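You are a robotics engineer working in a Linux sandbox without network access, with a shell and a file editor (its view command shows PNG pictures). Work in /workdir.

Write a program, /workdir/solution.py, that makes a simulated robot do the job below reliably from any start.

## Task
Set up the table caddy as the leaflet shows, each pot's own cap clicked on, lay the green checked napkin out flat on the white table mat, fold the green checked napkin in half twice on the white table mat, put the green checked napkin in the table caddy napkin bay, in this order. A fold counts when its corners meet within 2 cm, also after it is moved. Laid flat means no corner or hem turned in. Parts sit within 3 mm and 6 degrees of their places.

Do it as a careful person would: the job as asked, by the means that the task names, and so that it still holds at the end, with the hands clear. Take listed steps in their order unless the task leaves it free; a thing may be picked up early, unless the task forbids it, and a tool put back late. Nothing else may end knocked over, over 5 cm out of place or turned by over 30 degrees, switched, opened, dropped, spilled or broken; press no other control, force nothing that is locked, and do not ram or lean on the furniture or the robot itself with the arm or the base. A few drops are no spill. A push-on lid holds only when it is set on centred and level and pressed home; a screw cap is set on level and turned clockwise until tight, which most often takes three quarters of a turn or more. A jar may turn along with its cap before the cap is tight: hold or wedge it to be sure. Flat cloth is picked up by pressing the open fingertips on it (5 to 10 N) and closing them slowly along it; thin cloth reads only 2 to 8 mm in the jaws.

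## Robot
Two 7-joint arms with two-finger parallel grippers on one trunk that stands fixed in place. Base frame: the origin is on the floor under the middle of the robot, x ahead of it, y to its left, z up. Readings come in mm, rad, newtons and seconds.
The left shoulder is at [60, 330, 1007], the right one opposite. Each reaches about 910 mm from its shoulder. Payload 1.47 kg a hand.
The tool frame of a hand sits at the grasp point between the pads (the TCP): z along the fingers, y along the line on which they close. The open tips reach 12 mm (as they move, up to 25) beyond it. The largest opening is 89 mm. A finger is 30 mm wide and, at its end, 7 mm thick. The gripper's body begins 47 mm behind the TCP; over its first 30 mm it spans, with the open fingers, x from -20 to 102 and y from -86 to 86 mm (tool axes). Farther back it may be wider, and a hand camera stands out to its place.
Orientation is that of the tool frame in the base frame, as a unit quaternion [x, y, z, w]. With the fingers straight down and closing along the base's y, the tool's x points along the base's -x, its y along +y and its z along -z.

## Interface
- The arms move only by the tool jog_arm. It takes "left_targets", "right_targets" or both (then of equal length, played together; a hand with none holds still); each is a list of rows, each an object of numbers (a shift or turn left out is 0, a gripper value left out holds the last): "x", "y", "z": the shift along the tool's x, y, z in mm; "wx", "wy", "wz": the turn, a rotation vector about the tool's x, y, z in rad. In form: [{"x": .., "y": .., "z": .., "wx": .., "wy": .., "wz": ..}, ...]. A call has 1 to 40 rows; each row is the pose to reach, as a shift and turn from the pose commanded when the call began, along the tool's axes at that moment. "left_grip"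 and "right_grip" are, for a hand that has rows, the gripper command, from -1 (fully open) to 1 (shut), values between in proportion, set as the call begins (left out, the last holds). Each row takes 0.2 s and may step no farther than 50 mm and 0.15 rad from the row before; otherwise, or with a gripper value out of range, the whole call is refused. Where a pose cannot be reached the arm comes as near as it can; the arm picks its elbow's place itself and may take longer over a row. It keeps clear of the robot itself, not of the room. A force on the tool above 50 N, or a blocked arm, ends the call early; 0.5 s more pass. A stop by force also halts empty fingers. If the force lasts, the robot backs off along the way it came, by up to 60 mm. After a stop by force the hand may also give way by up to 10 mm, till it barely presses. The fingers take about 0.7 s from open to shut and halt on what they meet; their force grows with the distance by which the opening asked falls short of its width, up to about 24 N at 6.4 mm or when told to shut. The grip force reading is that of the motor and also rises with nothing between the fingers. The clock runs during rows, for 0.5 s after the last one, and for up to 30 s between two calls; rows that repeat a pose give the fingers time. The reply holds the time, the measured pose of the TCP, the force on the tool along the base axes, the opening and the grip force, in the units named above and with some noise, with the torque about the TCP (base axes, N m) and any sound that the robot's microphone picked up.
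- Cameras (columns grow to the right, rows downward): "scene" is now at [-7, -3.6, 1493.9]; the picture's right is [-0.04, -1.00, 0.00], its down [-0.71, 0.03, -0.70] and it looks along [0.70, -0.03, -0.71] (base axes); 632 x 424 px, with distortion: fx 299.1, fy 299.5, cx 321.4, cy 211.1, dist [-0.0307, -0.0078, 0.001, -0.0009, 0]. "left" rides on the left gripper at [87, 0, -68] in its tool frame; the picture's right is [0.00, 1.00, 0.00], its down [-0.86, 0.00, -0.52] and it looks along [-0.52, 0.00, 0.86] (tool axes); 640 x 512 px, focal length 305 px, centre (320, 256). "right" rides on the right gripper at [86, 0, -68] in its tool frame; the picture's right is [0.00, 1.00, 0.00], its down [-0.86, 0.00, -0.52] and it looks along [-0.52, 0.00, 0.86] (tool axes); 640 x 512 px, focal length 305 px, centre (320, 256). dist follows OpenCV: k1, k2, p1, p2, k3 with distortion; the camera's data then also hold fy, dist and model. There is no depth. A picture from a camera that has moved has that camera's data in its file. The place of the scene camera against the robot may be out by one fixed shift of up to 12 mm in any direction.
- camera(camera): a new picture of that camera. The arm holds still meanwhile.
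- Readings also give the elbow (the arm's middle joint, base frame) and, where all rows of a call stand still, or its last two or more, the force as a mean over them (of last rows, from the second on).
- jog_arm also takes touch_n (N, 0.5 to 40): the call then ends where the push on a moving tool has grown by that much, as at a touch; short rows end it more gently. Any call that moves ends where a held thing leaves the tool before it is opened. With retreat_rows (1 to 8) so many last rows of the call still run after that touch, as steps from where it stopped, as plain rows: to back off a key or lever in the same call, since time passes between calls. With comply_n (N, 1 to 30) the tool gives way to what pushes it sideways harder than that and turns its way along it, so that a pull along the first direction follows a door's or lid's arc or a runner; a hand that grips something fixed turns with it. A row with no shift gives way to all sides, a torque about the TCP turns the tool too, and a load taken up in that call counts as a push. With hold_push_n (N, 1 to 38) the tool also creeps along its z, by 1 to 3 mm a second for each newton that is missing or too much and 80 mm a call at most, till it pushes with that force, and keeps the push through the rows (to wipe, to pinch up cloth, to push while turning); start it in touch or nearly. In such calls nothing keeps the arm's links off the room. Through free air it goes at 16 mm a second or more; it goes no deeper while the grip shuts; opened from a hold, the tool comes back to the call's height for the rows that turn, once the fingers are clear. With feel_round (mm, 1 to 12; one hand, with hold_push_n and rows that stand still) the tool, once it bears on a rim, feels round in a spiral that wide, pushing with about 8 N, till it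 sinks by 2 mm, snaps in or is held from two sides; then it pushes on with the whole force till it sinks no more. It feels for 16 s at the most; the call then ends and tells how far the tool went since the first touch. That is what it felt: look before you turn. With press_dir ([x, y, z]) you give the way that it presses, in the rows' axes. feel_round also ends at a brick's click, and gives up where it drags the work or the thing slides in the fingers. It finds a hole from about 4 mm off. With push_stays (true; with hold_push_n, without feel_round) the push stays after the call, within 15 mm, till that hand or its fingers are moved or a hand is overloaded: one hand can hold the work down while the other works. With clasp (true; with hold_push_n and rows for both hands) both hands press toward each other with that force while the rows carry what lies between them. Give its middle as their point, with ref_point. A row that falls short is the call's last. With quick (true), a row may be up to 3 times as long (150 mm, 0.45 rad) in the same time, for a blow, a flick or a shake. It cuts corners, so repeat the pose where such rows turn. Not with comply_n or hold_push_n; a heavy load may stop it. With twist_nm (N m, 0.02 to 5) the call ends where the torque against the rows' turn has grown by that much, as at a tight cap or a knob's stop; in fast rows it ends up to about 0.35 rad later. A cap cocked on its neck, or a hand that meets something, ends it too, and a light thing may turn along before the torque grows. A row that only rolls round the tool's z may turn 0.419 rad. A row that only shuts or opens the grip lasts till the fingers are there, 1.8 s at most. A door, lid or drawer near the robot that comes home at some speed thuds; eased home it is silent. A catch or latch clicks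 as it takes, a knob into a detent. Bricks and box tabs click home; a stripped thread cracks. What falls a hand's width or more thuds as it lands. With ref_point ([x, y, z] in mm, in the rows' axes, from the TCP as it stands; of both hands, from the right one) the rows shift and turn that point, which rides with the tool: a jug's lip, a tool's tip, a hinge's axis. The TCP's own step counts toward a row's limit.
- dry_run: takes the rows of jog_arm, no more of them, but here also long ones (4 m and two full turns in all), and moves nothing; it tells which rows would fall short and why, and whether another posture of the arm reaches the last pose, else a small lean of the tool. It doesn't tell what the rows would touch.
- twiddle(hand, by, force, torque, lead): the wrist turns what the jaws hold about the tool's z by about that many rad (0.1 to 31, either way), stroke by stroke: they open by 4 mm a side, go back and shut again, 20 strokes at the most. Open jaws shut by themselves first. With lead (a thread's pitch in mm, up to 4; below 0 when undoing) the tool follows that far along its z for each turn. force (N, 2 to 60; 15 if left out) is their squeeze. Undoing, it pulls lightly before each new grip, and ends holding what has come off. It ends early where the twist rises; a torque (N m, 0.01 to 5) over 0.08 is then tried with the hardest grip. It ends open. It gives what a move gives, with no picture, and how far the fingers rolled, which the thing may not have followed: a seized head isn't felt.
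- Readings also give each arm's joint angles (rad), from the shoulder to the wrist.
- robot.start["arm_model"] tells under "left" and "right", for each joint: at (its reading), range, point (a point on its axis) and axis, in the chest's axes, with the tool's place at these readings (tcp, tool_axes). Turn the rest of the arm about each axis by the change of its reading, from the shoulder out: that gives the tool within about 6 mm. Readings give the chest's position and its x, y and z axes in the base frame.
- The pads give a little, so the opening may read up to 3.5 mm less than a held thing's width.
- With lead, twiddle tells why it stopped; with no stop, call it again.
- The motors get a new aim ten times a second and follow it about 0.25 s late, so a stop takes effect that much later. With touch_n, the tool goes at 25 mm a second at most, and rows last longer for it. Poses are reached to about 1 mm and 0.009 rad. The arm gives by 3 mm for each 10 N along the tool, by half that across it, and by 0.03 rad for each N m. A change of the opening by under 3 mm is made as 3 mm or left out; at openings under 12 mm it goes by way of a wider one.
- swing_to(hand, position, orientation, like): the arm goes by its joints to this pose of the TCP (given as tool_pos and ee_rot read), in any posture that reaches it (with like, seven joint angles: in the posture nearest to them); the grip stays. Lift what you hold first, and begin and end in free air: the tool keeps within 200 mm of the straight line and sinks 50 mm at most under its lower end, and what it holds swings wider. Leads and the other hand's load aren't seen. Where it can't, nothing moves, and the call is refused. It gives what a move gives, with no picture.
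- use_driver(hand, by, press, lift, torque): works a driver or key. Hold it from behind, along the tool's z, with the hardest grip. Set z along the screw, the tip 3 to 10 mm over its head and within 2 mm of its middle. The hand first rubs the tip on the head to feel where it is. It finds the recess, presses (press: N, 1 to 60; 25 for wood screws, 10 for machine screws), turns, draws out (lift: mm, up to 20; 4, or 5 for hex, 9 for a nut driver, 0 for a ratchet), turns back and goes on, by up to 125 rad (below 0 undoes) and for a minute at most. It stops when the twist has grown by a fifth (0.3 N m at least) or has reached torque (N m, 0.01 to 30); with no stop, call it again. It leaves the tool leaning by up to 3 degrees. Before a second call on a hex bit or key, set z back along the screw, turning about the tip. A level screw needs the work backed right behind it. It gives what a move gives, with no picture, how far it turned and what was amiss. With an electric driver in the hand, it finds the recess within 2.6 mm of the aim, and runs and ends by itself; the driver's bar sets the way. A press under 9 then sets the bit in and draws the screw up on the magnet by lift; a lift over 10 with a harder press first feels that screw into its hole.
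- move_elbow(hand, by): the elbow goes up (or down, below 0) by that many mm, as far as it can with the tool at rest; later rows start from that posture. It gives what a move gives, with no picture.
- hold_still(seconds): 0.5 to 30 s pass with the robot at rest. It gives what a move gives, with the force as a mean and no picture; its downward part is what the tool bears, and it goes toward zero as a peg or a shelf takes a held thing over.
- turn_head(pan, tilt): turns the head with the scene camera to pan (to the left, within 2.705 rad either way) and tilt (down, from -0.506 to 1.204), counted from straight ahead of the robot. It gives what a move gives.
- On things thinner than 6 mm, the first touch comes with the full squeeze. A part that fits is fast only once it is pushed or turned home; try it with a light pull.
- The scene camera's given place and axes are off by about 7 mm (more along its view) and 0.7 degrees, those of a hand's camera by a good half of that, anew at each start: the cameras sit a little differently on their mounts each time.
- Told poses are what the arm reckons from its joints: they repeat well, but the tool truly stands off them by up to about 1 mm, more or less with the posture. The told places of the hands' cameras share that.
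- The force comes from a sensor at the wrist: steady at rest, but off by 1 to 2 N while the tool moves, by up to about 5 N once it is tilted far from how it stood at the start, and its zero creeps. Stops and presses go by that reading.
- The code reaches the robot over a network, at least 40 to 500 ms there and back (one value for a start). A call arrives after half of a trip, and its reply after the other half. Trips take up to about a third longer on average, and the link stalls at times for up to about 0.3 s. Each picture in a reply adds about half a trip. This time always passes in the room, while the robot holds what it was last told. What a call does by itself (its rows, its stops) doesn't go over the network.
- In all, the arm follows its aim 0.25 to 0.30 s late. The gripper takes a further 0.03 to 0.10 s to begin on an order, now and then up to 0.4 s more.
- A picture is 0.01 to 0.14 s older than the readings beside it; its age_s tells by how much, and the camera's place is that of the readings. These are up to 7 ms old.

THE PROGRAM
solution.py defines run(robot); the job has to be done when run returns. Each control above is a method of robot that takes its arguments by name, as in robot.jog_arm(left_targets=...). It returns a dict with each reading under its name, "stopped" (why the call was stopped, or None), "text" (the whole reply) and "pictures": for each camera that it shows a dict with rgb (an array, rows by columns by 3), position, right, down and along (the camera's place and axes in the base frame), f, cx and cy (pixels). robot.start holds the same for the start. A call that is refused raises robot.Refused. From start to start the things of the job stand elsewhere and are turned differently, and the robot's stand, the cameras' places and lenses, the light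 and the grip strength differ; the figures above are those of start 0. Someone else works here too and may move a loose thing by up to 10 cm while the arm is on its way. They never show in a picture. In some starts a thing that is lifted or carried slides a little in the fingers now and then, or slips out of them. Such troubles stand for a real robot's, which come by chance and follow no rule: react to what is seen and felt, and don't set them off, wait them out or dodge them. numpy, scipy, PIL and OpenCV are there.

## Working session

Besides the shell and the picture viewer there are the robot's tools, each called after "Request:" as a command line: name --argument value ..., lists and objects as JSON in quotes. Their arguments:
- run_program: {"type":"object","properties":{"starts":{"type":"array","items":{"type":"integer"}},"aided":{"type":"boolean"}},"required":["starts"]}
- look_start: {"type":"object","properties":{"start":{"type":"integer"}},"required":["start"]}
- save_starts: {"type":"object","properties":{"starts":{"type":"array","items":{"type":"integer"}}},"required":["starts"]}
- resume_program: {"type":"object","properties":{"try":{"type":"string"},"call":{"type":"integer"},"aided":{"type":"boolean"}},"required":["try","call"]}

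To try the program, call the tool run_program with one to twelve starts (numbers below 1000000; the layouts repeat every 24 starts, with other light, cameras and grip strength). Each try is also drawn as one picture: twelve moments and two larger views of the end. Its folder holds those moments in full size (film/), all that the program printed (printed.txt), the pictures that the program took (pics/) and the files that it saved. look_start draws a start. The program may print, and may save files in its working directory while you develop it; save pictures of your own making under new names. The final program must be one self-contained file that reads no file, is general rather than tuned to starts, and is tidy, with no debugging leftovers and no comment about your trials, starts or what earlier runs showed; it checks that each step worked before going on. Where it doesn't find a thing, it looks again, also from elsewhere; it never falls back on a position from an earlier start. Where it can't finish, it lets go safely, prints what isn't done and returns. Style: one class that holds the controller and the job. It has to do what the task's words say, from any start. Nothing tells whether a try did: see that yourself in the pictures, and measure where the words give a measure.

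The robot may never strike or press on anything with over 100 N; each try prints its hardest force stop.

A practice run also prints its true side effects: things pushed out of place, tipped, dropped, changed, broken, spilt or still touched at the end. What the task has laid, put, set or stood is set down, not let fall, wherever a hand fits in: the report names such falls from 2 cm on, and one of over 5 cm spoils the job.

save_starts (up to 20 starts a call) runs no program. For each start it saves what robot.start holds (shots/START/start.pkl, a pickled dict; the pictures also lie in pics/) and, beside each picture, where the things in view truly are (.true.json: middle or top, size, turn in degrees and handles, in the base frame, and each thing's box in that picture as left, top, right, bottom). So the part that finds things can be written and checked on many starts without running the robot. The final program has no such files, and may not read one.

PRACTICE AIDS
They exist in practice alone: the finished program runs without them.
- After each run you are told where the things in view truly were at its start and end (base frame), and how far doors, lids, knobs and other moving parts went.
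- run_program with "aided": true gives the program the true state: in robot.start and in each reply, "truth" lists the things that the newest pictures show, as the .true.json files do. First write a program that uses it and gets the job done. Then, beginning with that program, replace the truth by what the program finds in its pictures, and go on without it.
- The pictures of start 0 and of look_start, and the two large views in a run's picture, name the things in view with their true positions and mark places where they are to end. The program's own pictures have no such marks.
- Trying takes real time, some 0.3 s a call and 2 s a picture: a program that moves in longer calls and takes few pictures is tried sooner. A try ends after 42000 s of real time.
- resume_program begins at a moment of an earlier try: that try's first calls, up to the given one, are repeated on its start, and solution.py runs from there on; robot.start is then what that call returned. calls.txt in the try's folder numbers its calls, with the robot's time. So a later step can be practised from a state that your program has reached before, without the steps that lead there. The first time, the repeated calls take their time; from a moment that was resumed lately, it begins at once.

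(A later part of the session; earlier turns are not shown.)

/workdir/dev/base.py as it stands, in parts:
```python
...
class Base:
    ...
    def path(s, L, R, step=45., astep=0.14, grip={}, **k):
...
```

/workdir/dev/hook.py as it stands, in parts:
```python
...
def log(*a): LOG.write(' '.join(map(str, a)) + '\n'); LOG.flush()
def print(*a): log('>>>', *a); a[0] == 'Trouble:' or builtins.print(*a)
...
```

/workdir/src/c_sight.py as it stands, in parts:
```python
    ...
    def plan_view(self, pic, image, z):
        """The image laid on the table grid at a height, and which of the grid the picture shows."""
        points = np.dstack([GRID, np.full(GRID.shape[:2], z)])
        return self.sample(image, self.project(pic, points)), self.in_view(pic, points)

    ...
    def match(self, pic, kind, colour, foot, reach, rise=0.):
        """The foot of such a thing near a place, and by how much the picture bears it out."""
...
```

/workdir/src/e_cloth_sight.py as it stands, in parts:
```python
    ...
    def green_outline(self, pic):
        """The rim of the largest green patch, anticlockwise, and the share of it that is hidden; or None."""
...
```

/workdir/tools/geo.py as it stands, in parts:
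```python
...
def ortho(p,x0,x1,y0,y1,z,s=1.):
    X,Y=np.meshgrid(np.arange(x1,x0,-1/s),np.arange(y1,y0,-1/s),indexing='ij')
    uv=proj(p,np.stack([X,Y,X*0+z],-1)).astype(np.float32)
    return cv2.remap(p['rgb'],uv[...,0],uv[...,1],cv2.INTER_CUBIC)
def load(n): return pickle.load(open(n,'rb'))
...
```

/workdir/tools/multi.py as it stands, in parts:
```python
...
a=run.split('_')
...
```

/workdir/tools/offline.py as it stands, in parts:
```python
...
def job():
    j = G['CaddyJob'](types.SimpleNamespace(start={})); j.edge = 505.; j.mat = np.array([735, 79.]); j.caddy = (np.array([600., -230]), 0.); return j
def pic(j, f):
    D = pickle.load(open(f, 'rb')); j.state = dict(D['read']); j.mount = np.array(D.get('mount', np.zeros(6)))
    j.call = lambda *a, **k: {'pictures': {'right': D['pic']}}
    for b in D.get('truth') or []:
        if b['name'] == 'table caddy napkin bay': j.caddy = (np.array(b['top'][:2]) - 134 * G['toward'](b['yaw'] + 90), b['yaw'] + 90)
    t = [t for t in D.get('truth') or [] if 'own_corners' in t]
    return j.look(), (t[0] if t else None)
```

```bash
cd /workdir && python3 tools/tab.py 26 28 29 31 32 | cut -c1-200; cat > tools/ends.py <<'EOF'
import sys,glob,re,ast,numpy as np
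# signed corner offsets (vs corner 3) along the crease-2 normal (a) and along it (b), at fold2 / edge / end
for run in sys.argv[1:]:
  for d in sorted(glob.glob(f'/workdir/runs/{int(run):03d}_*'),key=lambda d:int(re.findall(r'\d+',d)[-1])):
    K={}; W=None
    for l in open(d+'/log.txt'):
        m=re.match(r'\s+napkin (\S+) (\[\[.*\]\]) (\S+) (\S+)',l)
        if m and 'end' not in K: K[m[1]]=np.array(ast.literal_eval(m[2]))
        m=re.match(r'#\d+ t=\d+ move<put_in_bay r\[\d+,-?\d+,\d+,(-?\d+).* w=(\S+)',l)
        if m and W is None: W=m[2]; yaw=np.radians(int(m[1]))
    if 'end' not in K or 'fold2' not in K: continue
    f=lambda A,R:' '.join(f'{v[0]:3.0f},{v[1]:3.0f}' for v in (A[:3,:2]-A[3,:2])@R.T)
    sp=lambda A:np.linalg.norm(A[:,None]-A[None],axis=2).max()
    R=np.array([[-np.sin(yaw),np.cos(yaw)],[np.cos(yaw),np.sin(yaw)]])
    print(f"{run}/{d.split('start')[-1]:>2} fold2 {sp(K['fold2']):3.0f} [{f(K['fold2'],np.eye(2))}] edge [{f(K['edge'],np.eye(2)) if 'edge' in K else ''}] w={W} end {sp(K['end']):3.0f} [{f(K['end'],R)}] z {K['end'][:,2]}")
EOF
python3 tools/ends.py 28 29 31
```

```text
28/21 near c0 489,734 c1 486,738 far c2 819 c3 820 seen 819,816 grip 517 w  2.0, 2.0 rel 785,761 lean 20 w 2.0,2.0 | c0-rel 21 c1-rel 22 | c0-c3 -13 c1-c2 -10 dy   1 z757
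32/77 near c0 487,734 c1 484,736 far c2 816 c3 815 seen 822,814 grip 518 w  2.0, 2.0 rel 783,761 lean 20 w 2.0,2.0 | c0-rel 24 c1-rel 25 | c0-c3  -7 c1-c2  -7 dy   0 z754
28/14 near c0 489,734 c1 485,736 far c2 817 c3 819 seen 818,818 grip 517 w  2.0, 2.0 rel 787,760 lean 21 w 2.0,2.0 | c0-rel 24 c1-rel 23 | c0-c3  -8 c1-c2  -6 dy  -2 z761
28/17 near c0 491,731 c1 487,736 far c2 820 c3 821 seen 820,821 grip 522 w  2.4, 2.0 rel 788,760 lean 23 w 2.4,2.0 | c0-rel 24 c1-rel 24 | c0-c3  -8 c1-c2  -6 dy   7 z754
26/ 9 near c0 494,731 c1 502,739 far c2 817 c3 821 seen 820,820 grip 519 w  2.0, 2.0 rel 791,760 lean 21 w 2.0,2.0 | c0-rel 25 c1-rel 23 | c0-c3  -6 c1-c2  -4 dy   4 z765
26/11 near c0 489,733 c1 486,734 far c2 817 c3 821 seen 809,813 grip 517 w  1.9, 1.9 rel 783,761 lean 20 w 1.9,1.9 | c0-rel 26 c1-rel 30 | c0-c3 -12 c1-c2  -4 dy   1 z754
32/76 near c0 484,729 c1 483,736 far c2 815 c3 810 seen 820,811 grip 516 w  2.0, 2.0 rel 781,759 lean 19 w 2.0,2.0 | c0-rel 26 c1-rel 26 | c0-c3   1 c1-c2  -4 dy   2 z768
28/22 near c0 490,733 c1 487,744 far c2 820 c3 819 seen 821,816 grip 517 w  2.4, 2.0 rel 785,761 lean 20 w 2.0,2.0 | c0-rel 26 c1-rel 32 | c0-c3  -7 c1-c2  -1 dy   2 z754
32/75 near c0 492,736 c1 487,738 far c2 820 c3 822 seen 820,821 grip 518 w  1.9, 1.9 rel 791,760 lean 22 w 1.9,1.9 | c0-rel 22 c1-rel 25 | c0-c3  -6 c1-c2  -1 dy   1 z753
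29/59 near c0 493,738 c1 486,739 far c2 821 c3 825 seen 820,821 grip 518 w  2.1, 2.1 rel 785,760 lean 20 w 2.1,2.1 | c0-rel 25 c1-rel 39 | c0-c3 -17 c1-c2   0 dy   1 z757
31/66 near c0 492,733 c1 487,737 far c2 820 c3 821 seen 820,820 grip 520 w  1.9, 1.9 rel 791,760 lean 21 w 1.9,1.9 | c0-rel 25 c1-rel 29 | c0-c3  -5 c1-c2   0 dy  -6 z756
26/ 0 near c0 486,732 c1 484,739 far c2 819 c3 818 seen 822,818 grip 519 w  2.4, 1.9 rel 789,760 lean 20 w 2.4,1.9 | c0-rel 32 c1-rel 30 | c0-c3   3 c1-c2   1 dy   1 z759
31/70 near c0 491,735 c1 485,738 far c2 819 c3 819 seen 821,817 grip 517 w  2.2, 2.2 rel 789,761 lean 21 w 2.2,2.2 | c0-rel 23 c1-rel 28 | c0-c3  -5 c1-c2   1 dy   3 z758
26/10 near c0 492,736 c1 488,739 far c2 819 c3 822 seen 820,821 grip 520 w  2.1, 2.1 rel 792,760 lean 23 w 2.1,2.1 | c0-rel 22 c1-rel 27 | c0-c3  -6 c1-c2   2 dy  -1 z754
28/20 near c0 491,735 c1 486,737 far c2 817 c3 821 seen 820,817 grip 518 w  1.9, 1.9 rel 785,760 lean 21 w 1.9,1.9 | c0-rel 28 c1-rel 39 | c0-c3 -11 c1-c2   2 dy  -2 z755
26/ 5 near c0 490,735 c1 489,736 far c2 820 c3 821 seen 820,819 grip 520 w  2.3, 2.1 rel 790,760 lean 22 w 2.1,2.1 | c0-rel 26 c1-rel 32 | c0-c3  -4 c1-c2   3 dy   1 z753
28/12 near c0 489,734 c1 484,734 far c2 815 c3 819 seen 819,820 grip 518 w  2.0, 2.0 rel 788,761 lean 21 w 2.0,2.0 | c0-rel 24 c1-rel 28 | c0-c3  -5 c1-c2   3 dy   4 z755
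28/15 near c0 493,739 c1 488,747 far c2 821 c3 823 seen 815,823 grip 518 w  2.3, 2.1 rel 791,761 lean 24 w 2.3,2.1 | c0-rel 26 c1-rel 34 | c0-c3  -8 c1-c2   3 dy   0 z762
31/61 near c0 488,734 c1 484,734 far c2 818 c3 816 seen 814,817 grip 519 w  2.1, 2.1 rel 788,760 lean 22 w 2.1,2.1 | c0-rel 27 c1-rel 33 | c0-c3  -1 c1-c2   3 dy   4 z757
32/83 near c0 491,732 c1 488,731 far c2 818 c3 820 seen 818,816 grip 518 w  2.1, 2.1 rel 786,761 lean 20 w 2.1,2.1 | c0-rel 32 c1-rel 39 | c0-c3  -5 c1-c2   3 dy   3 z755
26/ 3 near c0 489,736 c1 485,738 far c2 816 c3 821 seen 811,816 grip 518 w 12.5, 1.9 rel 787,762 lean 22 w 12.0,1.9 | c0-rel 25 c1-rel 34 | c0-c3  -9 c1-c2   5 dy  -1 z765
28/19 near c0 491,737 c1 485,738 far c2 820 c3 821 seen 819,820 grip 518 w 11.6, 2.0 rel 788,760 lean 21 w 11.6,2.0 | c0-rel 27 c1-rel 37 | c0-c3  -6 c1-c2   5 dy   4 z766
32/72 near c0 495,740 c1 489,742 far c2 825 c3 826 seen 824,824 grip 520 w  2.1, 2.1 rel 794,759 lean 22 w 2.1,2.1 | c0-rel 23 c1-rel 39 | c0-c3 -13 c1-c2   5 dy   1 z754
32/81 near c0 492,736 c1 487,735 far c2 821 c3 820 seen 821,820 grip 519 w  1.9, 1.9 rel 791,762 lean 22 w 1.9,1.9 | c0-rel 19 c1-rel 33 | c0-c3  -9 c1-c2   5 dy  -5 z760
32/74 near c0 489,732 c1 483,735 far c2 817 c3 817 seen 814,812 grip 518 w 10.3, 1.9 rel 782,759 lean 19 w 9.5,1.9 | c0-rel 28 c1-rel 39 | c0-c3  -5 c1-c2   6 dy   2 z754
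28/13 near c0 491,735 c1 484,739 far c2 818 c3 821 seen 825,821 grip 520 w  2.0, 2.0 rel 790,761 lean 21 w 2.4,2.0 | c0-rel 28 c1-rel 36 | c0-c3  -4 c1-c2   7 dy  -4 z754
31/64 near c0 491,735 c1 483,736 far c2 819 c3 820 seen 819,817 grip 519 w 10.0, 2.0 rel 787,761 lean 23 w 10.4,2.0 | c0-rel 26 c1-rel 39 | c0-c3  -7 c1-c2   7 dy   3 z753
32/80 near c0 489,731 c1 485,737 far c2 816 c3 817 seen 813,816 grip 519 w 10.9, 1.9 rel 786,762 lean 22 w 10.9,2.4 | c0-rel 42 c1-rel 47 | c0-c3   2 c1-c2   7 dy   3 z753
32/82 near c0 491,734 c1 488,734 far c2 819 c3 820 seen 818,819 grip 518 w  2.0, 2.0 rel 789,761 lean 21 w 2.0,2.0 | c0-rel 32 c1-rel 38 | c0-c3   0 c1-c2   7 dy  -2 z753
26/ 8 near c0 490,734 c1 487,733 far c2 817 c3 820 seen 819,820 grip 518 w  2.0, 2.0 rel 791,760 lean 22 w 2.0,2.0 | c0-rel 29 c1-rel 39 | c0-c3  -3 c1-c2  10 dy   2 z753
31/71 near c0 490,731 c1 487,730 far c2 815 c3 818 seen 817,818 grip 519 w  1.9, 1.9 rel 790,763 lean 22 w 1.9,1.9 | c0-rel 37 c1-rel 48 | c0-c3  -4 c1-c2  10 dy  -6 z754
29/51 near c0 492,737 c1 484,737 far c2 818 c3 822 seen 821,818 grip 518 w  2.4, 2.0 rel 789,761 lean 22 w 2.4,2.0 | c0-rel 29 c1-rel 41 | c0-c3  -5 c1-c2  12 dy   0 z764
26/ 1 near c0 493,733 c1 491,732 far c2 819 c3 824 seen 818,819 grip 518 w  2.0, 2.0 rel 791,760 lean 21 w 2.0,2.0 | c0-rel 27 c1-rel 39 | c0-c3  -5 c1-c2  13 dy  13 z762
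26/ 6 near c0 491,736 c1 484,737 far c2 816 c3 821 seen 819,819 grip 519 w  2.0, 2.0 rel 790,762 lean 22 w 2.0,2.0 | c0-rel 29 c1-rel 40 | c0-c3  -3 c1-c2  13 dy   0 z764
29/55 near c0 494,741 c1 486,741 far c2 821 c3 825 seen 820,822 grip 518 w  2.2, 2.2 rel 793,759 lean 25 w 2.2,2.2 | c0-rel 24 c1-rel 43 | c0-c3 -10 c1-c2  14 dy   5 z765
32/78 near c0 491,736 c1 486,737 far c2 818 c3 821 seen 813,818 grip 518 w  2.3, 2.0 rel 788,761 lean 23 w 2.3,2.0 | c0-rel 30 c1-rel 42 | c0-c3   1 c1-c2  15 dy  10 z761
26/ 4 near c0 495,740 c1 488,741 far c2 821 c3 827 seen 817,823 grip 517 w  2.0, 2.0 rel 794,760 lean 24 w 2.0,2.0 | c0-rel 26 c1-rel 39 | c0-c3  -3 c1-c2  16 dy  13 z767
31/65 near c0 491,736 c1 485,735 far c2 817 c3 822 seen 818,820 grip 519 w 10.9, 1.9 rel 790,760 lean 23 w 2.4,1.9 | c0-rel 23 c1-rel 45 | c0-c3  -8 c1-c2  18 dy  -2 z758
31/68 near c0 494,737 c1 489,735 far c2 821 c3 825 seen 817,825 grip 519 w  2.0, 2.0 rel 796,760 lean 24 w 2.0,2.0 | c0-rel 28 c1-rel 42 | c0-c3   0 c1-c2  18 dy  -2 z761
26/ 2 near c0 492,731 c1 488,731 far c2 813 c3 819 seen 816,818 grip 517 w  2.0, 2.0 rel 789,760 lean 21 w 2.0,2.0 | c0-rel 27 c1-rel 41 | c0-c3  -1 c1-c2  19 dy  10 z767
26/ 7 near c0 491,736 c1 484,738 far c2 818 c3 822 seen 815,821 grip 519 w 11.1, 2.1 rel 792,760 lean 25 w 11.1,2.1 | c0-rel 32 c1-rel 43 | c0-c3   3 c1-c2  19 dy  11 z764
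31/60 near c0 495,740 c1 486,740 far c2 821 c3 824 seen 815,823 grip 519 w  1.9, 1.9 rel 794,759 lean 24 w 1.9,1.9 | c0-rel 34 c1-rel 50 | c0-c3   4 c1-c2  23 dy   5 z759
28/12 fold2   7 [ -5,  4  -1,  3  -4, -1] edge [ -7,  4  -2,  3  -5, -1] w=3.5 end  11 [  7, -8   8, -6   1, -0] z [747. 748. 749. 750.]
28/13 fold2   8 [ -4, -4   4, -4  -3, -4] edge [ -4, -4   4, -3  -2, -4] w=3.6 end  12 [ 10, -7   9, -0   3,  3] z [747. 748. 748. 749.]
28/14 fold2   9 [ -8, -2  -9,  1  -3, -2] edge [ -8, -1  -9,  1  -3, -1] w=3.1 end  58 [ 35,-45  -2, -2   4, -0] z [759. 747. 747. 748.]
28/17 fold2  11 [ -8,  7  -8,  5  -2,  2] edge [ -8,  7  -8,  5  -1,  2] w=4.0 end  15 [ 11, -7   8, -3  -2,  1] z [747. 748. 748. 749.]
28/19 fold2  10 [ -6,  4   4,  3  -1, -1] edge [ -6,  5   5,  4  -1,  0] w=3.2 end  18 [ 10, -7  -1,  4  -2,  6] z [747. 747. 747. 749.]
28/20 fold2  12 [-11, -2   0,  1  -2, -3] edge [-12, -3   0,  1  -2, -4] w=9.1 end 167 [ 18,-12 -139, 44 -28, 65] z [748. 742. 741. 747.]
28/21 fold2  13 [-13,  1 -12, -2  -2, -1] edge [-13,  1 -12, -1  -2, -1] w=2.9 end  23 [ 12,-13  -3,  4   0,  5] z [747. 747. 748. 749.]
28/22 fold2   9 [ -7,  2  -1,  4   0, -1] edge [ -7,  1  -1,  4   1, -2] w=3.6 end  11 [  8, -5   6, -1   2,  4] z [747. 748. 749. 750.]
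29/51 fold2  11 [  4,  2  11,  2   4,  2] edge [  3,  1  11,  2   4,  1] w=3.2 end  14 [ -8, -6   4,  0   1,  2] z [747. 747. 748. 748.]
29/55 fold2  13 [  2,  2  13,  0   9,  1] edge [  1,  2  13,  0   9,  1] w=3.2 end   8 [ -3, -2   4, -4   5, -5] z [747. 747. 748. 750.]
31/61 fold2   7 [ -1,  4   5,  0   2, -2] edge [ -2,  4   4,  0   2, -2] w=3.6 end  12 [ -6, -6  -1, -4   3,  0] z [747. 747. 751. 752.]
31/64 fold2  14 [ -7,  3   6, -1  -1, -1] edge [ -7,  3   6, -1   0, -2] w=3.6 end  10 [ -7, -7  -2, -9   2, -1] z [747. 747. 748. 749.]
31/65 fold2  22 [ -8, -2  14, -4  -4, -1] edge [ -8, -2  14, -3  -4, -1] w=3.2 end  44 [-12,-42  -6,-43   2, -1] z [747. 747. 748. 749.]
31/66 fold2   8 [ -5, -6  -1, -5  -1, -2] edge [ -5, -7  -1, -5  -1, -2] w=3.5 end  17 [-11,-13  -5, -7   1, -1] z [747. 747. 747. 748.]
31/68 fold2  25 [ -1,  5  24,  6  18,  3] edge [  0,  6  22,  5  17,  4] w=2.8 end  14 [ -4, -3  10,  3  10, -1] z [747. 747. 748. 749.]
31/70 fold2   7 [ -5,  3   0,  3  -1, -2] edge [ -5,  3   0,  2  -1, -3] w=3.6 end   9 [ -6, -6  -5, -6   2, -3] z [747. 748. 748. 749.]
31/71 fold2  12 [ -4, -6   7, -2  -3, -1] edge [ -5, -6   6, -3  -2, -1] w=3.6 end  20 [-11,-12   1, -9   2,  2] z [747. 747. 751. 751.]
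```

```bash
cd /workdir && python3 tools/multi.py 32 4 0.75 490,830,-130,430 'kite^' && cp view/a.png view/b.png && python3 tools/multi.py 28 4 0.75 490,830,-130,430 'kite^' && python3 -c "
import cv2,numpy as np
cv2.imwrite('view/a.png',np.vstack([cv2.imread('view/b.png'),cv2.imread('view/a.png')]))"; for r in 028 029 031 032; do for d in runs/${r}_*; do echo -n "${d#runs/} "; grep -m1 'move<take_tip' $d/log.txt | sed 's/.*take_tip//' | tr '\n' ' '; grep -m1 'shift<pinch' $d/log.txt | sed 's/.*pinch//; s/Fz.*//' | tr '\n' ' '; grep -m1 KITE $d/log.txt; done; done | sed 's/Fz=[^ ]* e=[0-9]*//' | sort -k9 -n | awk '{print $NF, $1, $3, $4, $5}' | sort -n | tr '\n' ';'
```

```text
314 028_start23 w=1.9 l[818,312,745,-10,15,-3] w=1.9;316 028_start16 w=2.0 l[819,309,745,-10,16,-3] w=2.0;317 032_start82 w=2.0 l[819,308,746,-10,16,-3] w=2.0;329 032_start79 w=1.9 l[820,312,746,-13,16,-4] w=1.9;347 032_start76 w=2.0 l[818,312,747,-10,16,-3] w=8.2;367 031_start71 w=1.9 l[821,308,747,-10,16,-3] w=1.9;374 028_start20 w=12.0 l[821,315,746,-4,17,-2] w=12.0;378 029_start51 w=2.0 l[821,314,746,-3,16,-1] w=2.0;378 031_start61 w=12.3 l[820,315,746,-3,16,-1] w=12.3;380 028_start18 w=2.3 l[822,319,745,-5,16,-1] w=2.3;385 029_start57 w=12.4 l[823,310,747,-9,17,-3] w=12.4;386 032_start81 w=12.0 l[822,315,747,-4,16,-1] w=12.5;387 029_start53 w=11.2 l[821,316,746,-3,16,-1] w=11.2;387 032_start78 w=2.3 l[819,309,746,-10,16,-3] w=2.3;389 031_start69 l[778,295,902,-4,12,-1] w=11.5 l[821,313,746,-4,17,-1];391 031_start66 w=12.5 l[821,310,746,-11,16,-3] w=12.5;393 029_start48 w=12.9 l[820,311,747,-11,16,-3] w=12.9;393 031_start67 l[779,295,899,-3,12,-1] w=11.6 l[823,314,746,-3,16,-1];394 028_start22 w=12.0 l[819,314,746,-4,15,-1] w=12.0;394 032_start83 w=11.1 l[822,309,746,-9,16,-3] w=11.5;396 028_start21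 w=12.3 l[819,313,746,-8,16,-3] w=12.3;396 029_start49 w=11.5 l[822,316,747,-5,16,-1] w=11.5;396 029_start55 w=11.5 l[821,315,746,-4,16,-1] w=11.5;397 028_start15 w=11.5 l[822,314,746,-5,16,-2] w=11.5;397 032_start74 w=12.9 l[820,311,746,-13,16,-3] w=12.9;397 032_start77 w=12.0 l[822,312,747,-5,16,-2] w=12.0;398 028_start19 w=12.0 l[821,315,747,-4,16,-1] w=12.0;399 029_start52 w=11.6 l[821,316,746,-3,16,-1] w=11.6;400 029_start59 w=12.4 l[820,311,746,-10,16,-3] w=12.4;400 032_start80 w=12.8 l[822,313,747,-11,16,-3] w=12.8;401 028_start17 w=11.2 l[822,315,744,-3,16,-1] w=11.2;401 029_start58 w=12.1 l[823,316,747,-5,17,-2] w=12.1;401 031_start62 l[780,296,899,-5,12,-1] w=11.9 l[822,314,747,-5,17,-2];403 029_start56 w=2.4 l[822,315,746,-3,17,-1] w=2.4;403 031_start60 w=12.5 l[821,311,745,-9,16,-3] w=12.5;404 028_start13 w=12.0 l[822,314,745,-5,16,-2] w=12.4;405 032_start73 w=11.5 l[822,315,745,-5,16,-2] w=11.5;406 028_start12 w=12.8 l[821,311,747,-10,16,-3] w=12.8;409 029_start50 w=11.9 l[821,309,746,-10,16,-3] w=12.2;409 032_start75 w=11.9 l[822,310,746,-10,16,-3] w=11.9;411 031_start64 w=2.0 l[821,316,747,-3,16,-1] w=2.0;411 031_start65 w=12.0 l[822,310,747,-8,16,-2] w=12.0;413 029_start54 w=11.2 l[819,314,746,-4,16,-1] w=11.2;414 028_start14 w=12.2 l[822,312,746,-8,16,-2] w=12.2;420 032_start72 w=12.0 l[821,309,747,-9,16,-3] w=12.0;
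```

View /workdir/view/a.png

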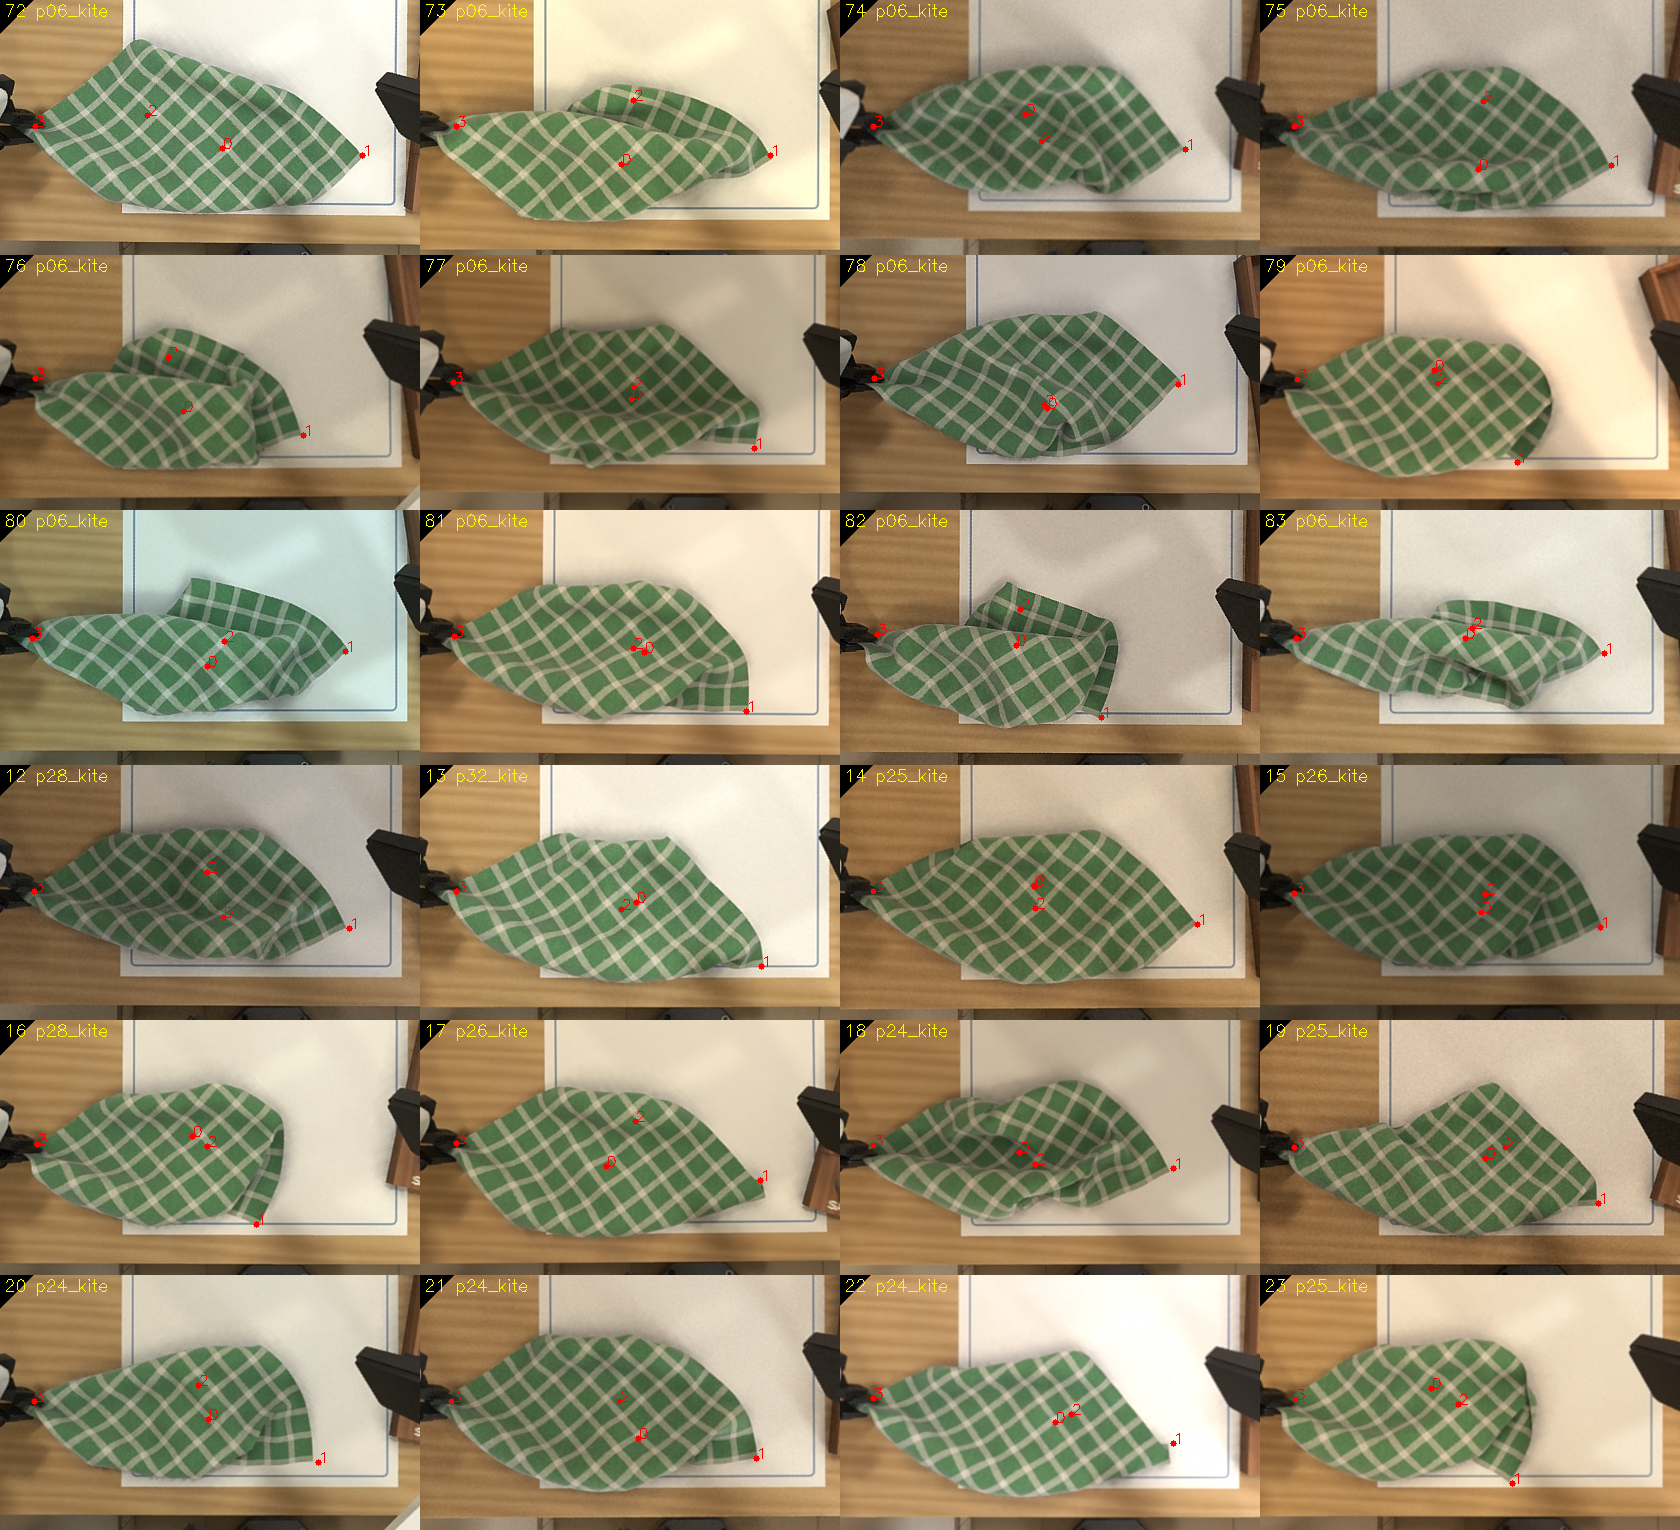

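```bash
cd /workdir && cat tools/offline.py && cat > /tmp/o.py <<'EOF'
import sys,glob,numpy as np,cv2
sys.path.insert(0,'/workdir/tools'); import offline as O
ims=[]
for n in (9,10,11):
    f=glob.glob(f'/workdir/runs/032_start79/p{n:02d}_*.pkl')[0]
    j=O.job(); pic,t=O.pic(j,f)
    plan,shown=j.plan_view(pic,pic['log'][...,1]-pic['log'][...,0],743)
    o,h=j.green_outline(pic)
    print(np.percentile(plan[shown&(plan>0.12)],75), np.sum(shown&(plan>0.12)))
    im=cv2.applyColorMap(np.clip((plan+0.5)*250,0,255).astype(np.uint8),cv2.COLORMAP_JET); im[~shown]=0
    G=O.S.GRID if hasattr(O,'S') else None
    for p in o: im[int((p[0]-440)/2),int((p[1]+680)/2)]=(255,255,255)
    ims.append(cv2.resize(im[::-1,::-1][:,:420],None,fx=1.4,fy=1.4))
cv2.imwrite('/workdir/view/a.png',np.hstack(ims))
EOF
python3 /tmp/o.py
```

```text
"""job = offline.job(); pic = offline.pic(job, pkl)"""
import sys, os, glob, pickle, numpy as np, types
from scipy.spatial.transform import Rotation
np.set_printoptions(precision=1, suppress=True, linewidth=200, legacy='1.25')
G = {}; exec(''.join(open(f).read() for f in sorted(glob.glob('/workdir/src/*.py'))), G)
def job():
    j = G['CaddyJob'](types.SimpleNamespace(start={})); j.edge = 505.; j.mat = np.array([735, 79.]); j.caddy = (np.array([600., -230]), 0.); return j
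def pic(j, f):
    D = pickle.load(open(f, 'rb')); j.state = dict(D['read']); j.mount = np.array(D.get('mount', np.zeros(6)))
    j.call = lambda *a, **k: {'pictures': {'right': D['pic']}}
    for b in D.get('truth') or []:
        if b['name'] == 'table caddy napkin bay': j.caddy = (np.array(b['top'][:2]) - 134 * G['toward'](b['yaw'] + 90), b['yaw'] + 90)
    t = [t for t in D.get('truth') or [] if 'own_corners' in t]
    return j.look(), (t[0] if t else None)
0.2338919 5500
0.22782663 4211
0.23257548 4538
```

View /workdir/view/a.png

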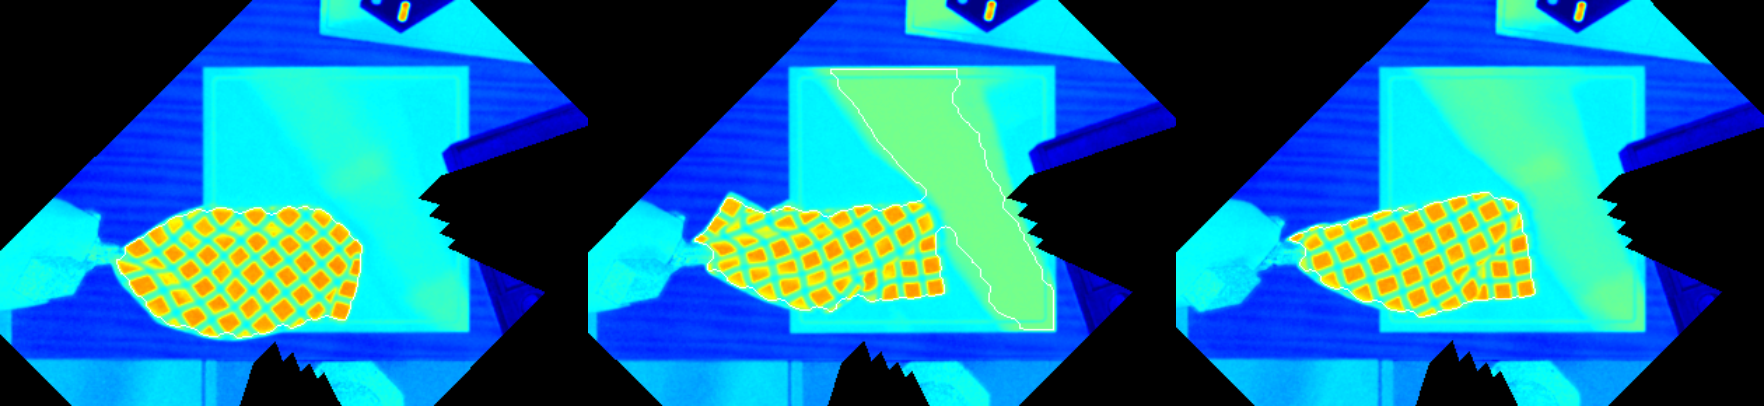

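```bash
cd /workdir && cat dev/c6.py; grep -h -E "VAR|CLAMP" runs/029_start5[159]/log.txt; grep -h -E "VAR|CLAMP" runs/032_*/log.txt | tr '\n' ' '; cat tools/mock.py | head -60
```

```text
# napkin alone: side views of the crease scoop, two settle cycles, then the bay
def main(job):
    k = which(job.robot) % 12; G = globals()
    G['TAB_FALL'] = 36. if k >= 8 else 29.; gentle = k % 2
    log('   VAR', k, TAB_FALL, gentle)
    job.park(LEFT); job.swing(RIGHT, job.view_from((660, -340, 1060), -70)); job.survey(); job.park(RIGHT)
    if type(job.robot).__name__ == 'Mock': job.stretch = lambda most: (Dev.stretch(job, most), 300)[1]
    def check_fold(*a):
        try: Dev.check_fold(job, *a)
        except RuntimeError: log('   (would reject)')
    job.check_fold = check_fold
    job.attempt(job.lay_flat, 2); job.fold_twice()
    if gentle: G['SCOOP_OPENING'] = 68; G['LOWER_TIP'] = [(-40, 30), (-38, -26), (-15, -24), (-5, -15), (-4, -2)]
    side = [True]
    def scoop(places):
        (y, splay, yaw), = places.values()
        tips = np.array(LOWER_TIP) + (job.edge, TABLE) + SCOOP_OPENING / 2 * toward(SCOOP_TILT) + (4 - splay / 4) * toward(SCOOP_TILT - 90)
        path = [job.slanted(RIGHT, (x, y, z), SCOOP_TILT, splay, yaw) for x, z in tips]
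        job.swing(RIGHT, raised(path[0], 70), SCOOP_POSTURE[RIGHT] + [0.6 - np.radians(yaw)])
        job.move({RIGHT: path[:1]}, SCOOP_OPENING, span=None)
        job.move({LEFT: [pose((600, 300), 880, 90), pose((520, y + 175), 792, 90, (0, -33))]}, WIDE, span=None)
        job.shot('s0', LEFT)
        if side[0]:
            for i, part in enumerate((path[1:2], path[2:4], path[4:])):
                job.move({RIGHT: part}, step=12, span=None); job.shot(f's{i + 1}', LEFT)
        else: job.move({RIGHT: path[1:]}, step=12, span=None); job.shot('s3', LEFT)
        job.shot('r3', RIGHT)
        job.grip(RIGHT, 0); log('   CLAMP', job.width(RIGHT)); job.shot('s4', LEFT); job.shot('r4', RIGHT)
        job.move({LEFT: [pose((600, 300), 880, 90), pose(PARK[LEFT], 900, 0)]}, span=None)
        side[0] = False
        job.check_cloth([RIGHT])
    job.scoop = scoop
    lift = job.lift_folded
    job.lift_folded = lambda: (lift(), job.shot('hang'))
    for _ in range(2):
        job.settle_fold()
        job.check_fold(*job.inspect((job.edge + 130, job.lane() - 35), HALF, HALF), TABLE + 5, HALF + 7, 15)
    job.put_in_bay(); log('   DONE')
   VAR 2 29.0 0
   CLAMP 3.6
   CLAMP 3.6
   CLAMP 3.2
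   VAR 6 29.0 0
   CLAMP 3.6
   CLAMP 3.6
   CLAMP 3.2
   VAR 9 36.0 1
   CLAMP 13.6
   CLAMP 10.3
   VAR 7 20.0 0 2.5 16.0    CLAMP 2.8    CLAMP 3.7    CLAMP 9.7    CLAMP2 9.2    VAR 8 23.0 0 2.5 4.0    VAR 2 23.0 0 0.5 4.0    CLAMP 2.7    CLAMP 11.8    CLAMP2 12.5    CLAMP 5.7    VAR 10 20.0 1 2.5 4.0    CLAMP 2.7    CLAMP 3.5    VAR 5 23.0 1 0.5 16.0    CLAMP 2.3    CLAMP 2.7    VAR 1 20.0 0 0.5 16.0    CLAMP 2.9    CLAMP 3.2    CLAMP 2.9    VAR 7 20.0 0 2.5 16.0    CLAMP 2.3    CLAMP 2.3    CLAMP 2.3    VAR 4 20.0 1 0.5 4.0    VAR 8 23.0 0 2.5 4.0    CLAMP 2.4    CLAMP 3.2    CLAMP 3.2    VAR 5 23.0 1 0.5 16.0    CLAMP 2.9    CLAMP 2.9    VAR 10 20.0 1 2.5 4.0    CLAMP 2.3    CLAMP 3.2    VAR 1 20.0 0 0.5 16.0    CLAMP 2.7    CLAMP 5.2 """Kinematic stand-in: checks row limits and replays saved pictures. usage: mock.py START pkl..."""
import sys, os, pickle, numpy as np, runpy, tempfile
from scipy.spatial.transform import Rotation as Rot
sys.path.insert(0,'/workdir/tools'); import ik
class Refused(Exception): pass
class Mock:
    Refused = Refused
    def __init__(s, start, pics):
        s.start = pickle.load(open(f'/workdir/shots/{start}/start.pkl', 'rb')); s.pics = pics; s.n = 0
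        s.start['truth'] = __import__('json').load(open(f'/workdir/shots/{start}/pics/000_scene.true.json'))['things']
        s.st = {k: v for k, v in s.start.items() if k not in ('pictures', 'truth', 'arm_model')}; s.st['text'] = 'taken'; s.st['stopped'] = None
    def follow(s, h, p, R, q=None, it=4):
        q, err, el = ik.solve(h, s.st[h + '_joint angles'] if q is None else q, np.array(p), R, it=it)
        s.st[h + '_joint angles'] = q.round(3).tolist(); s.st[h + '_elbow'] = el.round().tolist()
        if err > 3 or (h == 'left' and el[1] > 375): s.warn.append((s.n + 1, h[0], int(err), int(el[1])))
    warn = []
    def out(s): s.n += 1; return dict(s.st)
    def jog_arm(s, **k):
        for h in ('left', 'right'):
            rows = k.get(h + '_targets')
            if not rows: continue
            assert 1 <= len(rows) <= 40
            p0 = np.array(s.st[h + '_tool_pos']); R0 = Rot.from_quat(s.st[h + '_ee_rot']); p, R = np.zeros(3), Rot.identity()
            for r in rows:
                q = np.array([r.get(a, 0) for a in 'xyz']); Q = Rot.from_rotvec([r.get(a, 0) for a in ('wx', 'wy', 'wz')])
                if np.linalg.norm(q - p) > 50 or (R.inv() * Q).magnitude() > 0.15: raise Refused(f'row too long {np.linalg.norm(q-p)} {(R.inv()*Q).magnitude()}')
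                p, R = q, Q
                if not k.get('touch_n'): s.follow(h, p0 + R0.apply(p), R0 * R)
            if k.get('touch_n'): p = p * 0.3
            s.st[h + '_tool_pos'] = (p0 + R0.apply(p)).tolist(); s.st[h + '_ee_rot'] = (R0 * R).as_quat().tolist()
            if h + '_grip' in k: assert -1 <= k[h + '_grip'] <= 1; s.st[h + '_grip_width'] = max(2., (1 - k[h + '_grip']) * 44.5)
        s.st['time'] = round(s.st['time'] + 0.5 + 0.2 * len(rows or k.get('left_targets')), 1)
        return s.out()
    def swing_to(s, hand, position, orientation, like=None):
        s.follow(hand, position, Rot.from_quat(orientation), like, 40)
        s.st[hand + '_tool_pos'] = list(position); s.st[hand + '_ee_rot'] = list(orientation); s.st['time'] += 2; return s.out()
    def camera(s, camera):
        D = pickle.load(open(s.pics.pop(0) if len(s.pics) > 1 else s.pics[0], 'rb'))
        return {'text': 'taken', 'stopped': None, 'pictures': {camera: D['pic']}, 'truth': D.get('truth')}
    def hold_still(s, seconds): return s.out()
    def turn_head(s, pan, tilt): return s.out()
    def move_elbow(s, hand, by): return s.out()
if __name__ == '__main__':
    pics = [os.path.abspath(p) for p in sys.argv[2:]]; os.chdir(tempfile.mkdtemp())
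    m = Mock(int(sys.argv[1]), pics); runpy.run_path('/workdir/solution.py')['run'](m); print('ok', m.n, 'calls', m.st['time'], 's', os.getcwd(), 'warn', list({w[:2]: w for w in m.warn}.values()))
```

```bash
cd /workdir && cat > /tmp/ear.py <<'EOF'
import sys,glob,pickle,cv2,numpy as np
sys.path.insert(0,'/workdir/tools'); from geo import *
L=[('029_start52',9,1),('029_start52',12,1),('029_start54',9,1),('029_start54',12,1),('029_start58',14,1),('032_start73',10,1),('028_start16',42,3),('028_start16',60,3),('028_start17',60,3),('028_start19',50,1),('028_start20',56,3),('028_start21',78,1)]
ims=[]
for d,n,c in L:
    D=pickle.load(open(glob.glob(f'runs/{d}/p{n:02d}_*.pkl')[0],'rb')); t=[t for t in D['truth'] if 'own_corners' in t][0]; q=t['own_corners'][c]
    box=(q[0]-50,q[0]+50,q[1]-50,q[1]+50); im=ortho(D['pic'],*[int(b) for b in box],743,3.6)[:,:,::-1].copy()
    cv2.circle(im,(180,180),3,(0,0,255),-1); cv2.putText(im,f'{d[4:]} p{n} c{c} z{q[2]:.0f} top{t["top_z"]:.0f} open{t["lies_open"]}',(4,16),0,0.5,(0,255,255),1); ims.append(im[:360,:360])
print({k:v for k,v in t.items()})
cv2.imwrite('view/a.png',np.vstack([np.hstack(ims[i:i+4]) for i in range(0,12,4)]))
EOF
python3 /tmp/ear.py
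```

```text
{'name': 'green checked napkin', 'centre': [721.0, 93.0, 742.0], 'corners': [[881.0, -78.0, 741.0], [883.0, 221.0, 741.0], [560.0, 267.0, 749.0], [552.0, -60.0, 741.0]], 'top_z': 752.0, 'own_corners': [[560.0, 267.0, 749.0], [867.0, 223.0, 741.0], [881.0, -78.0, 741.0], [552.0, -60.0, 741.0]], 'lies_open': 0.95}
```

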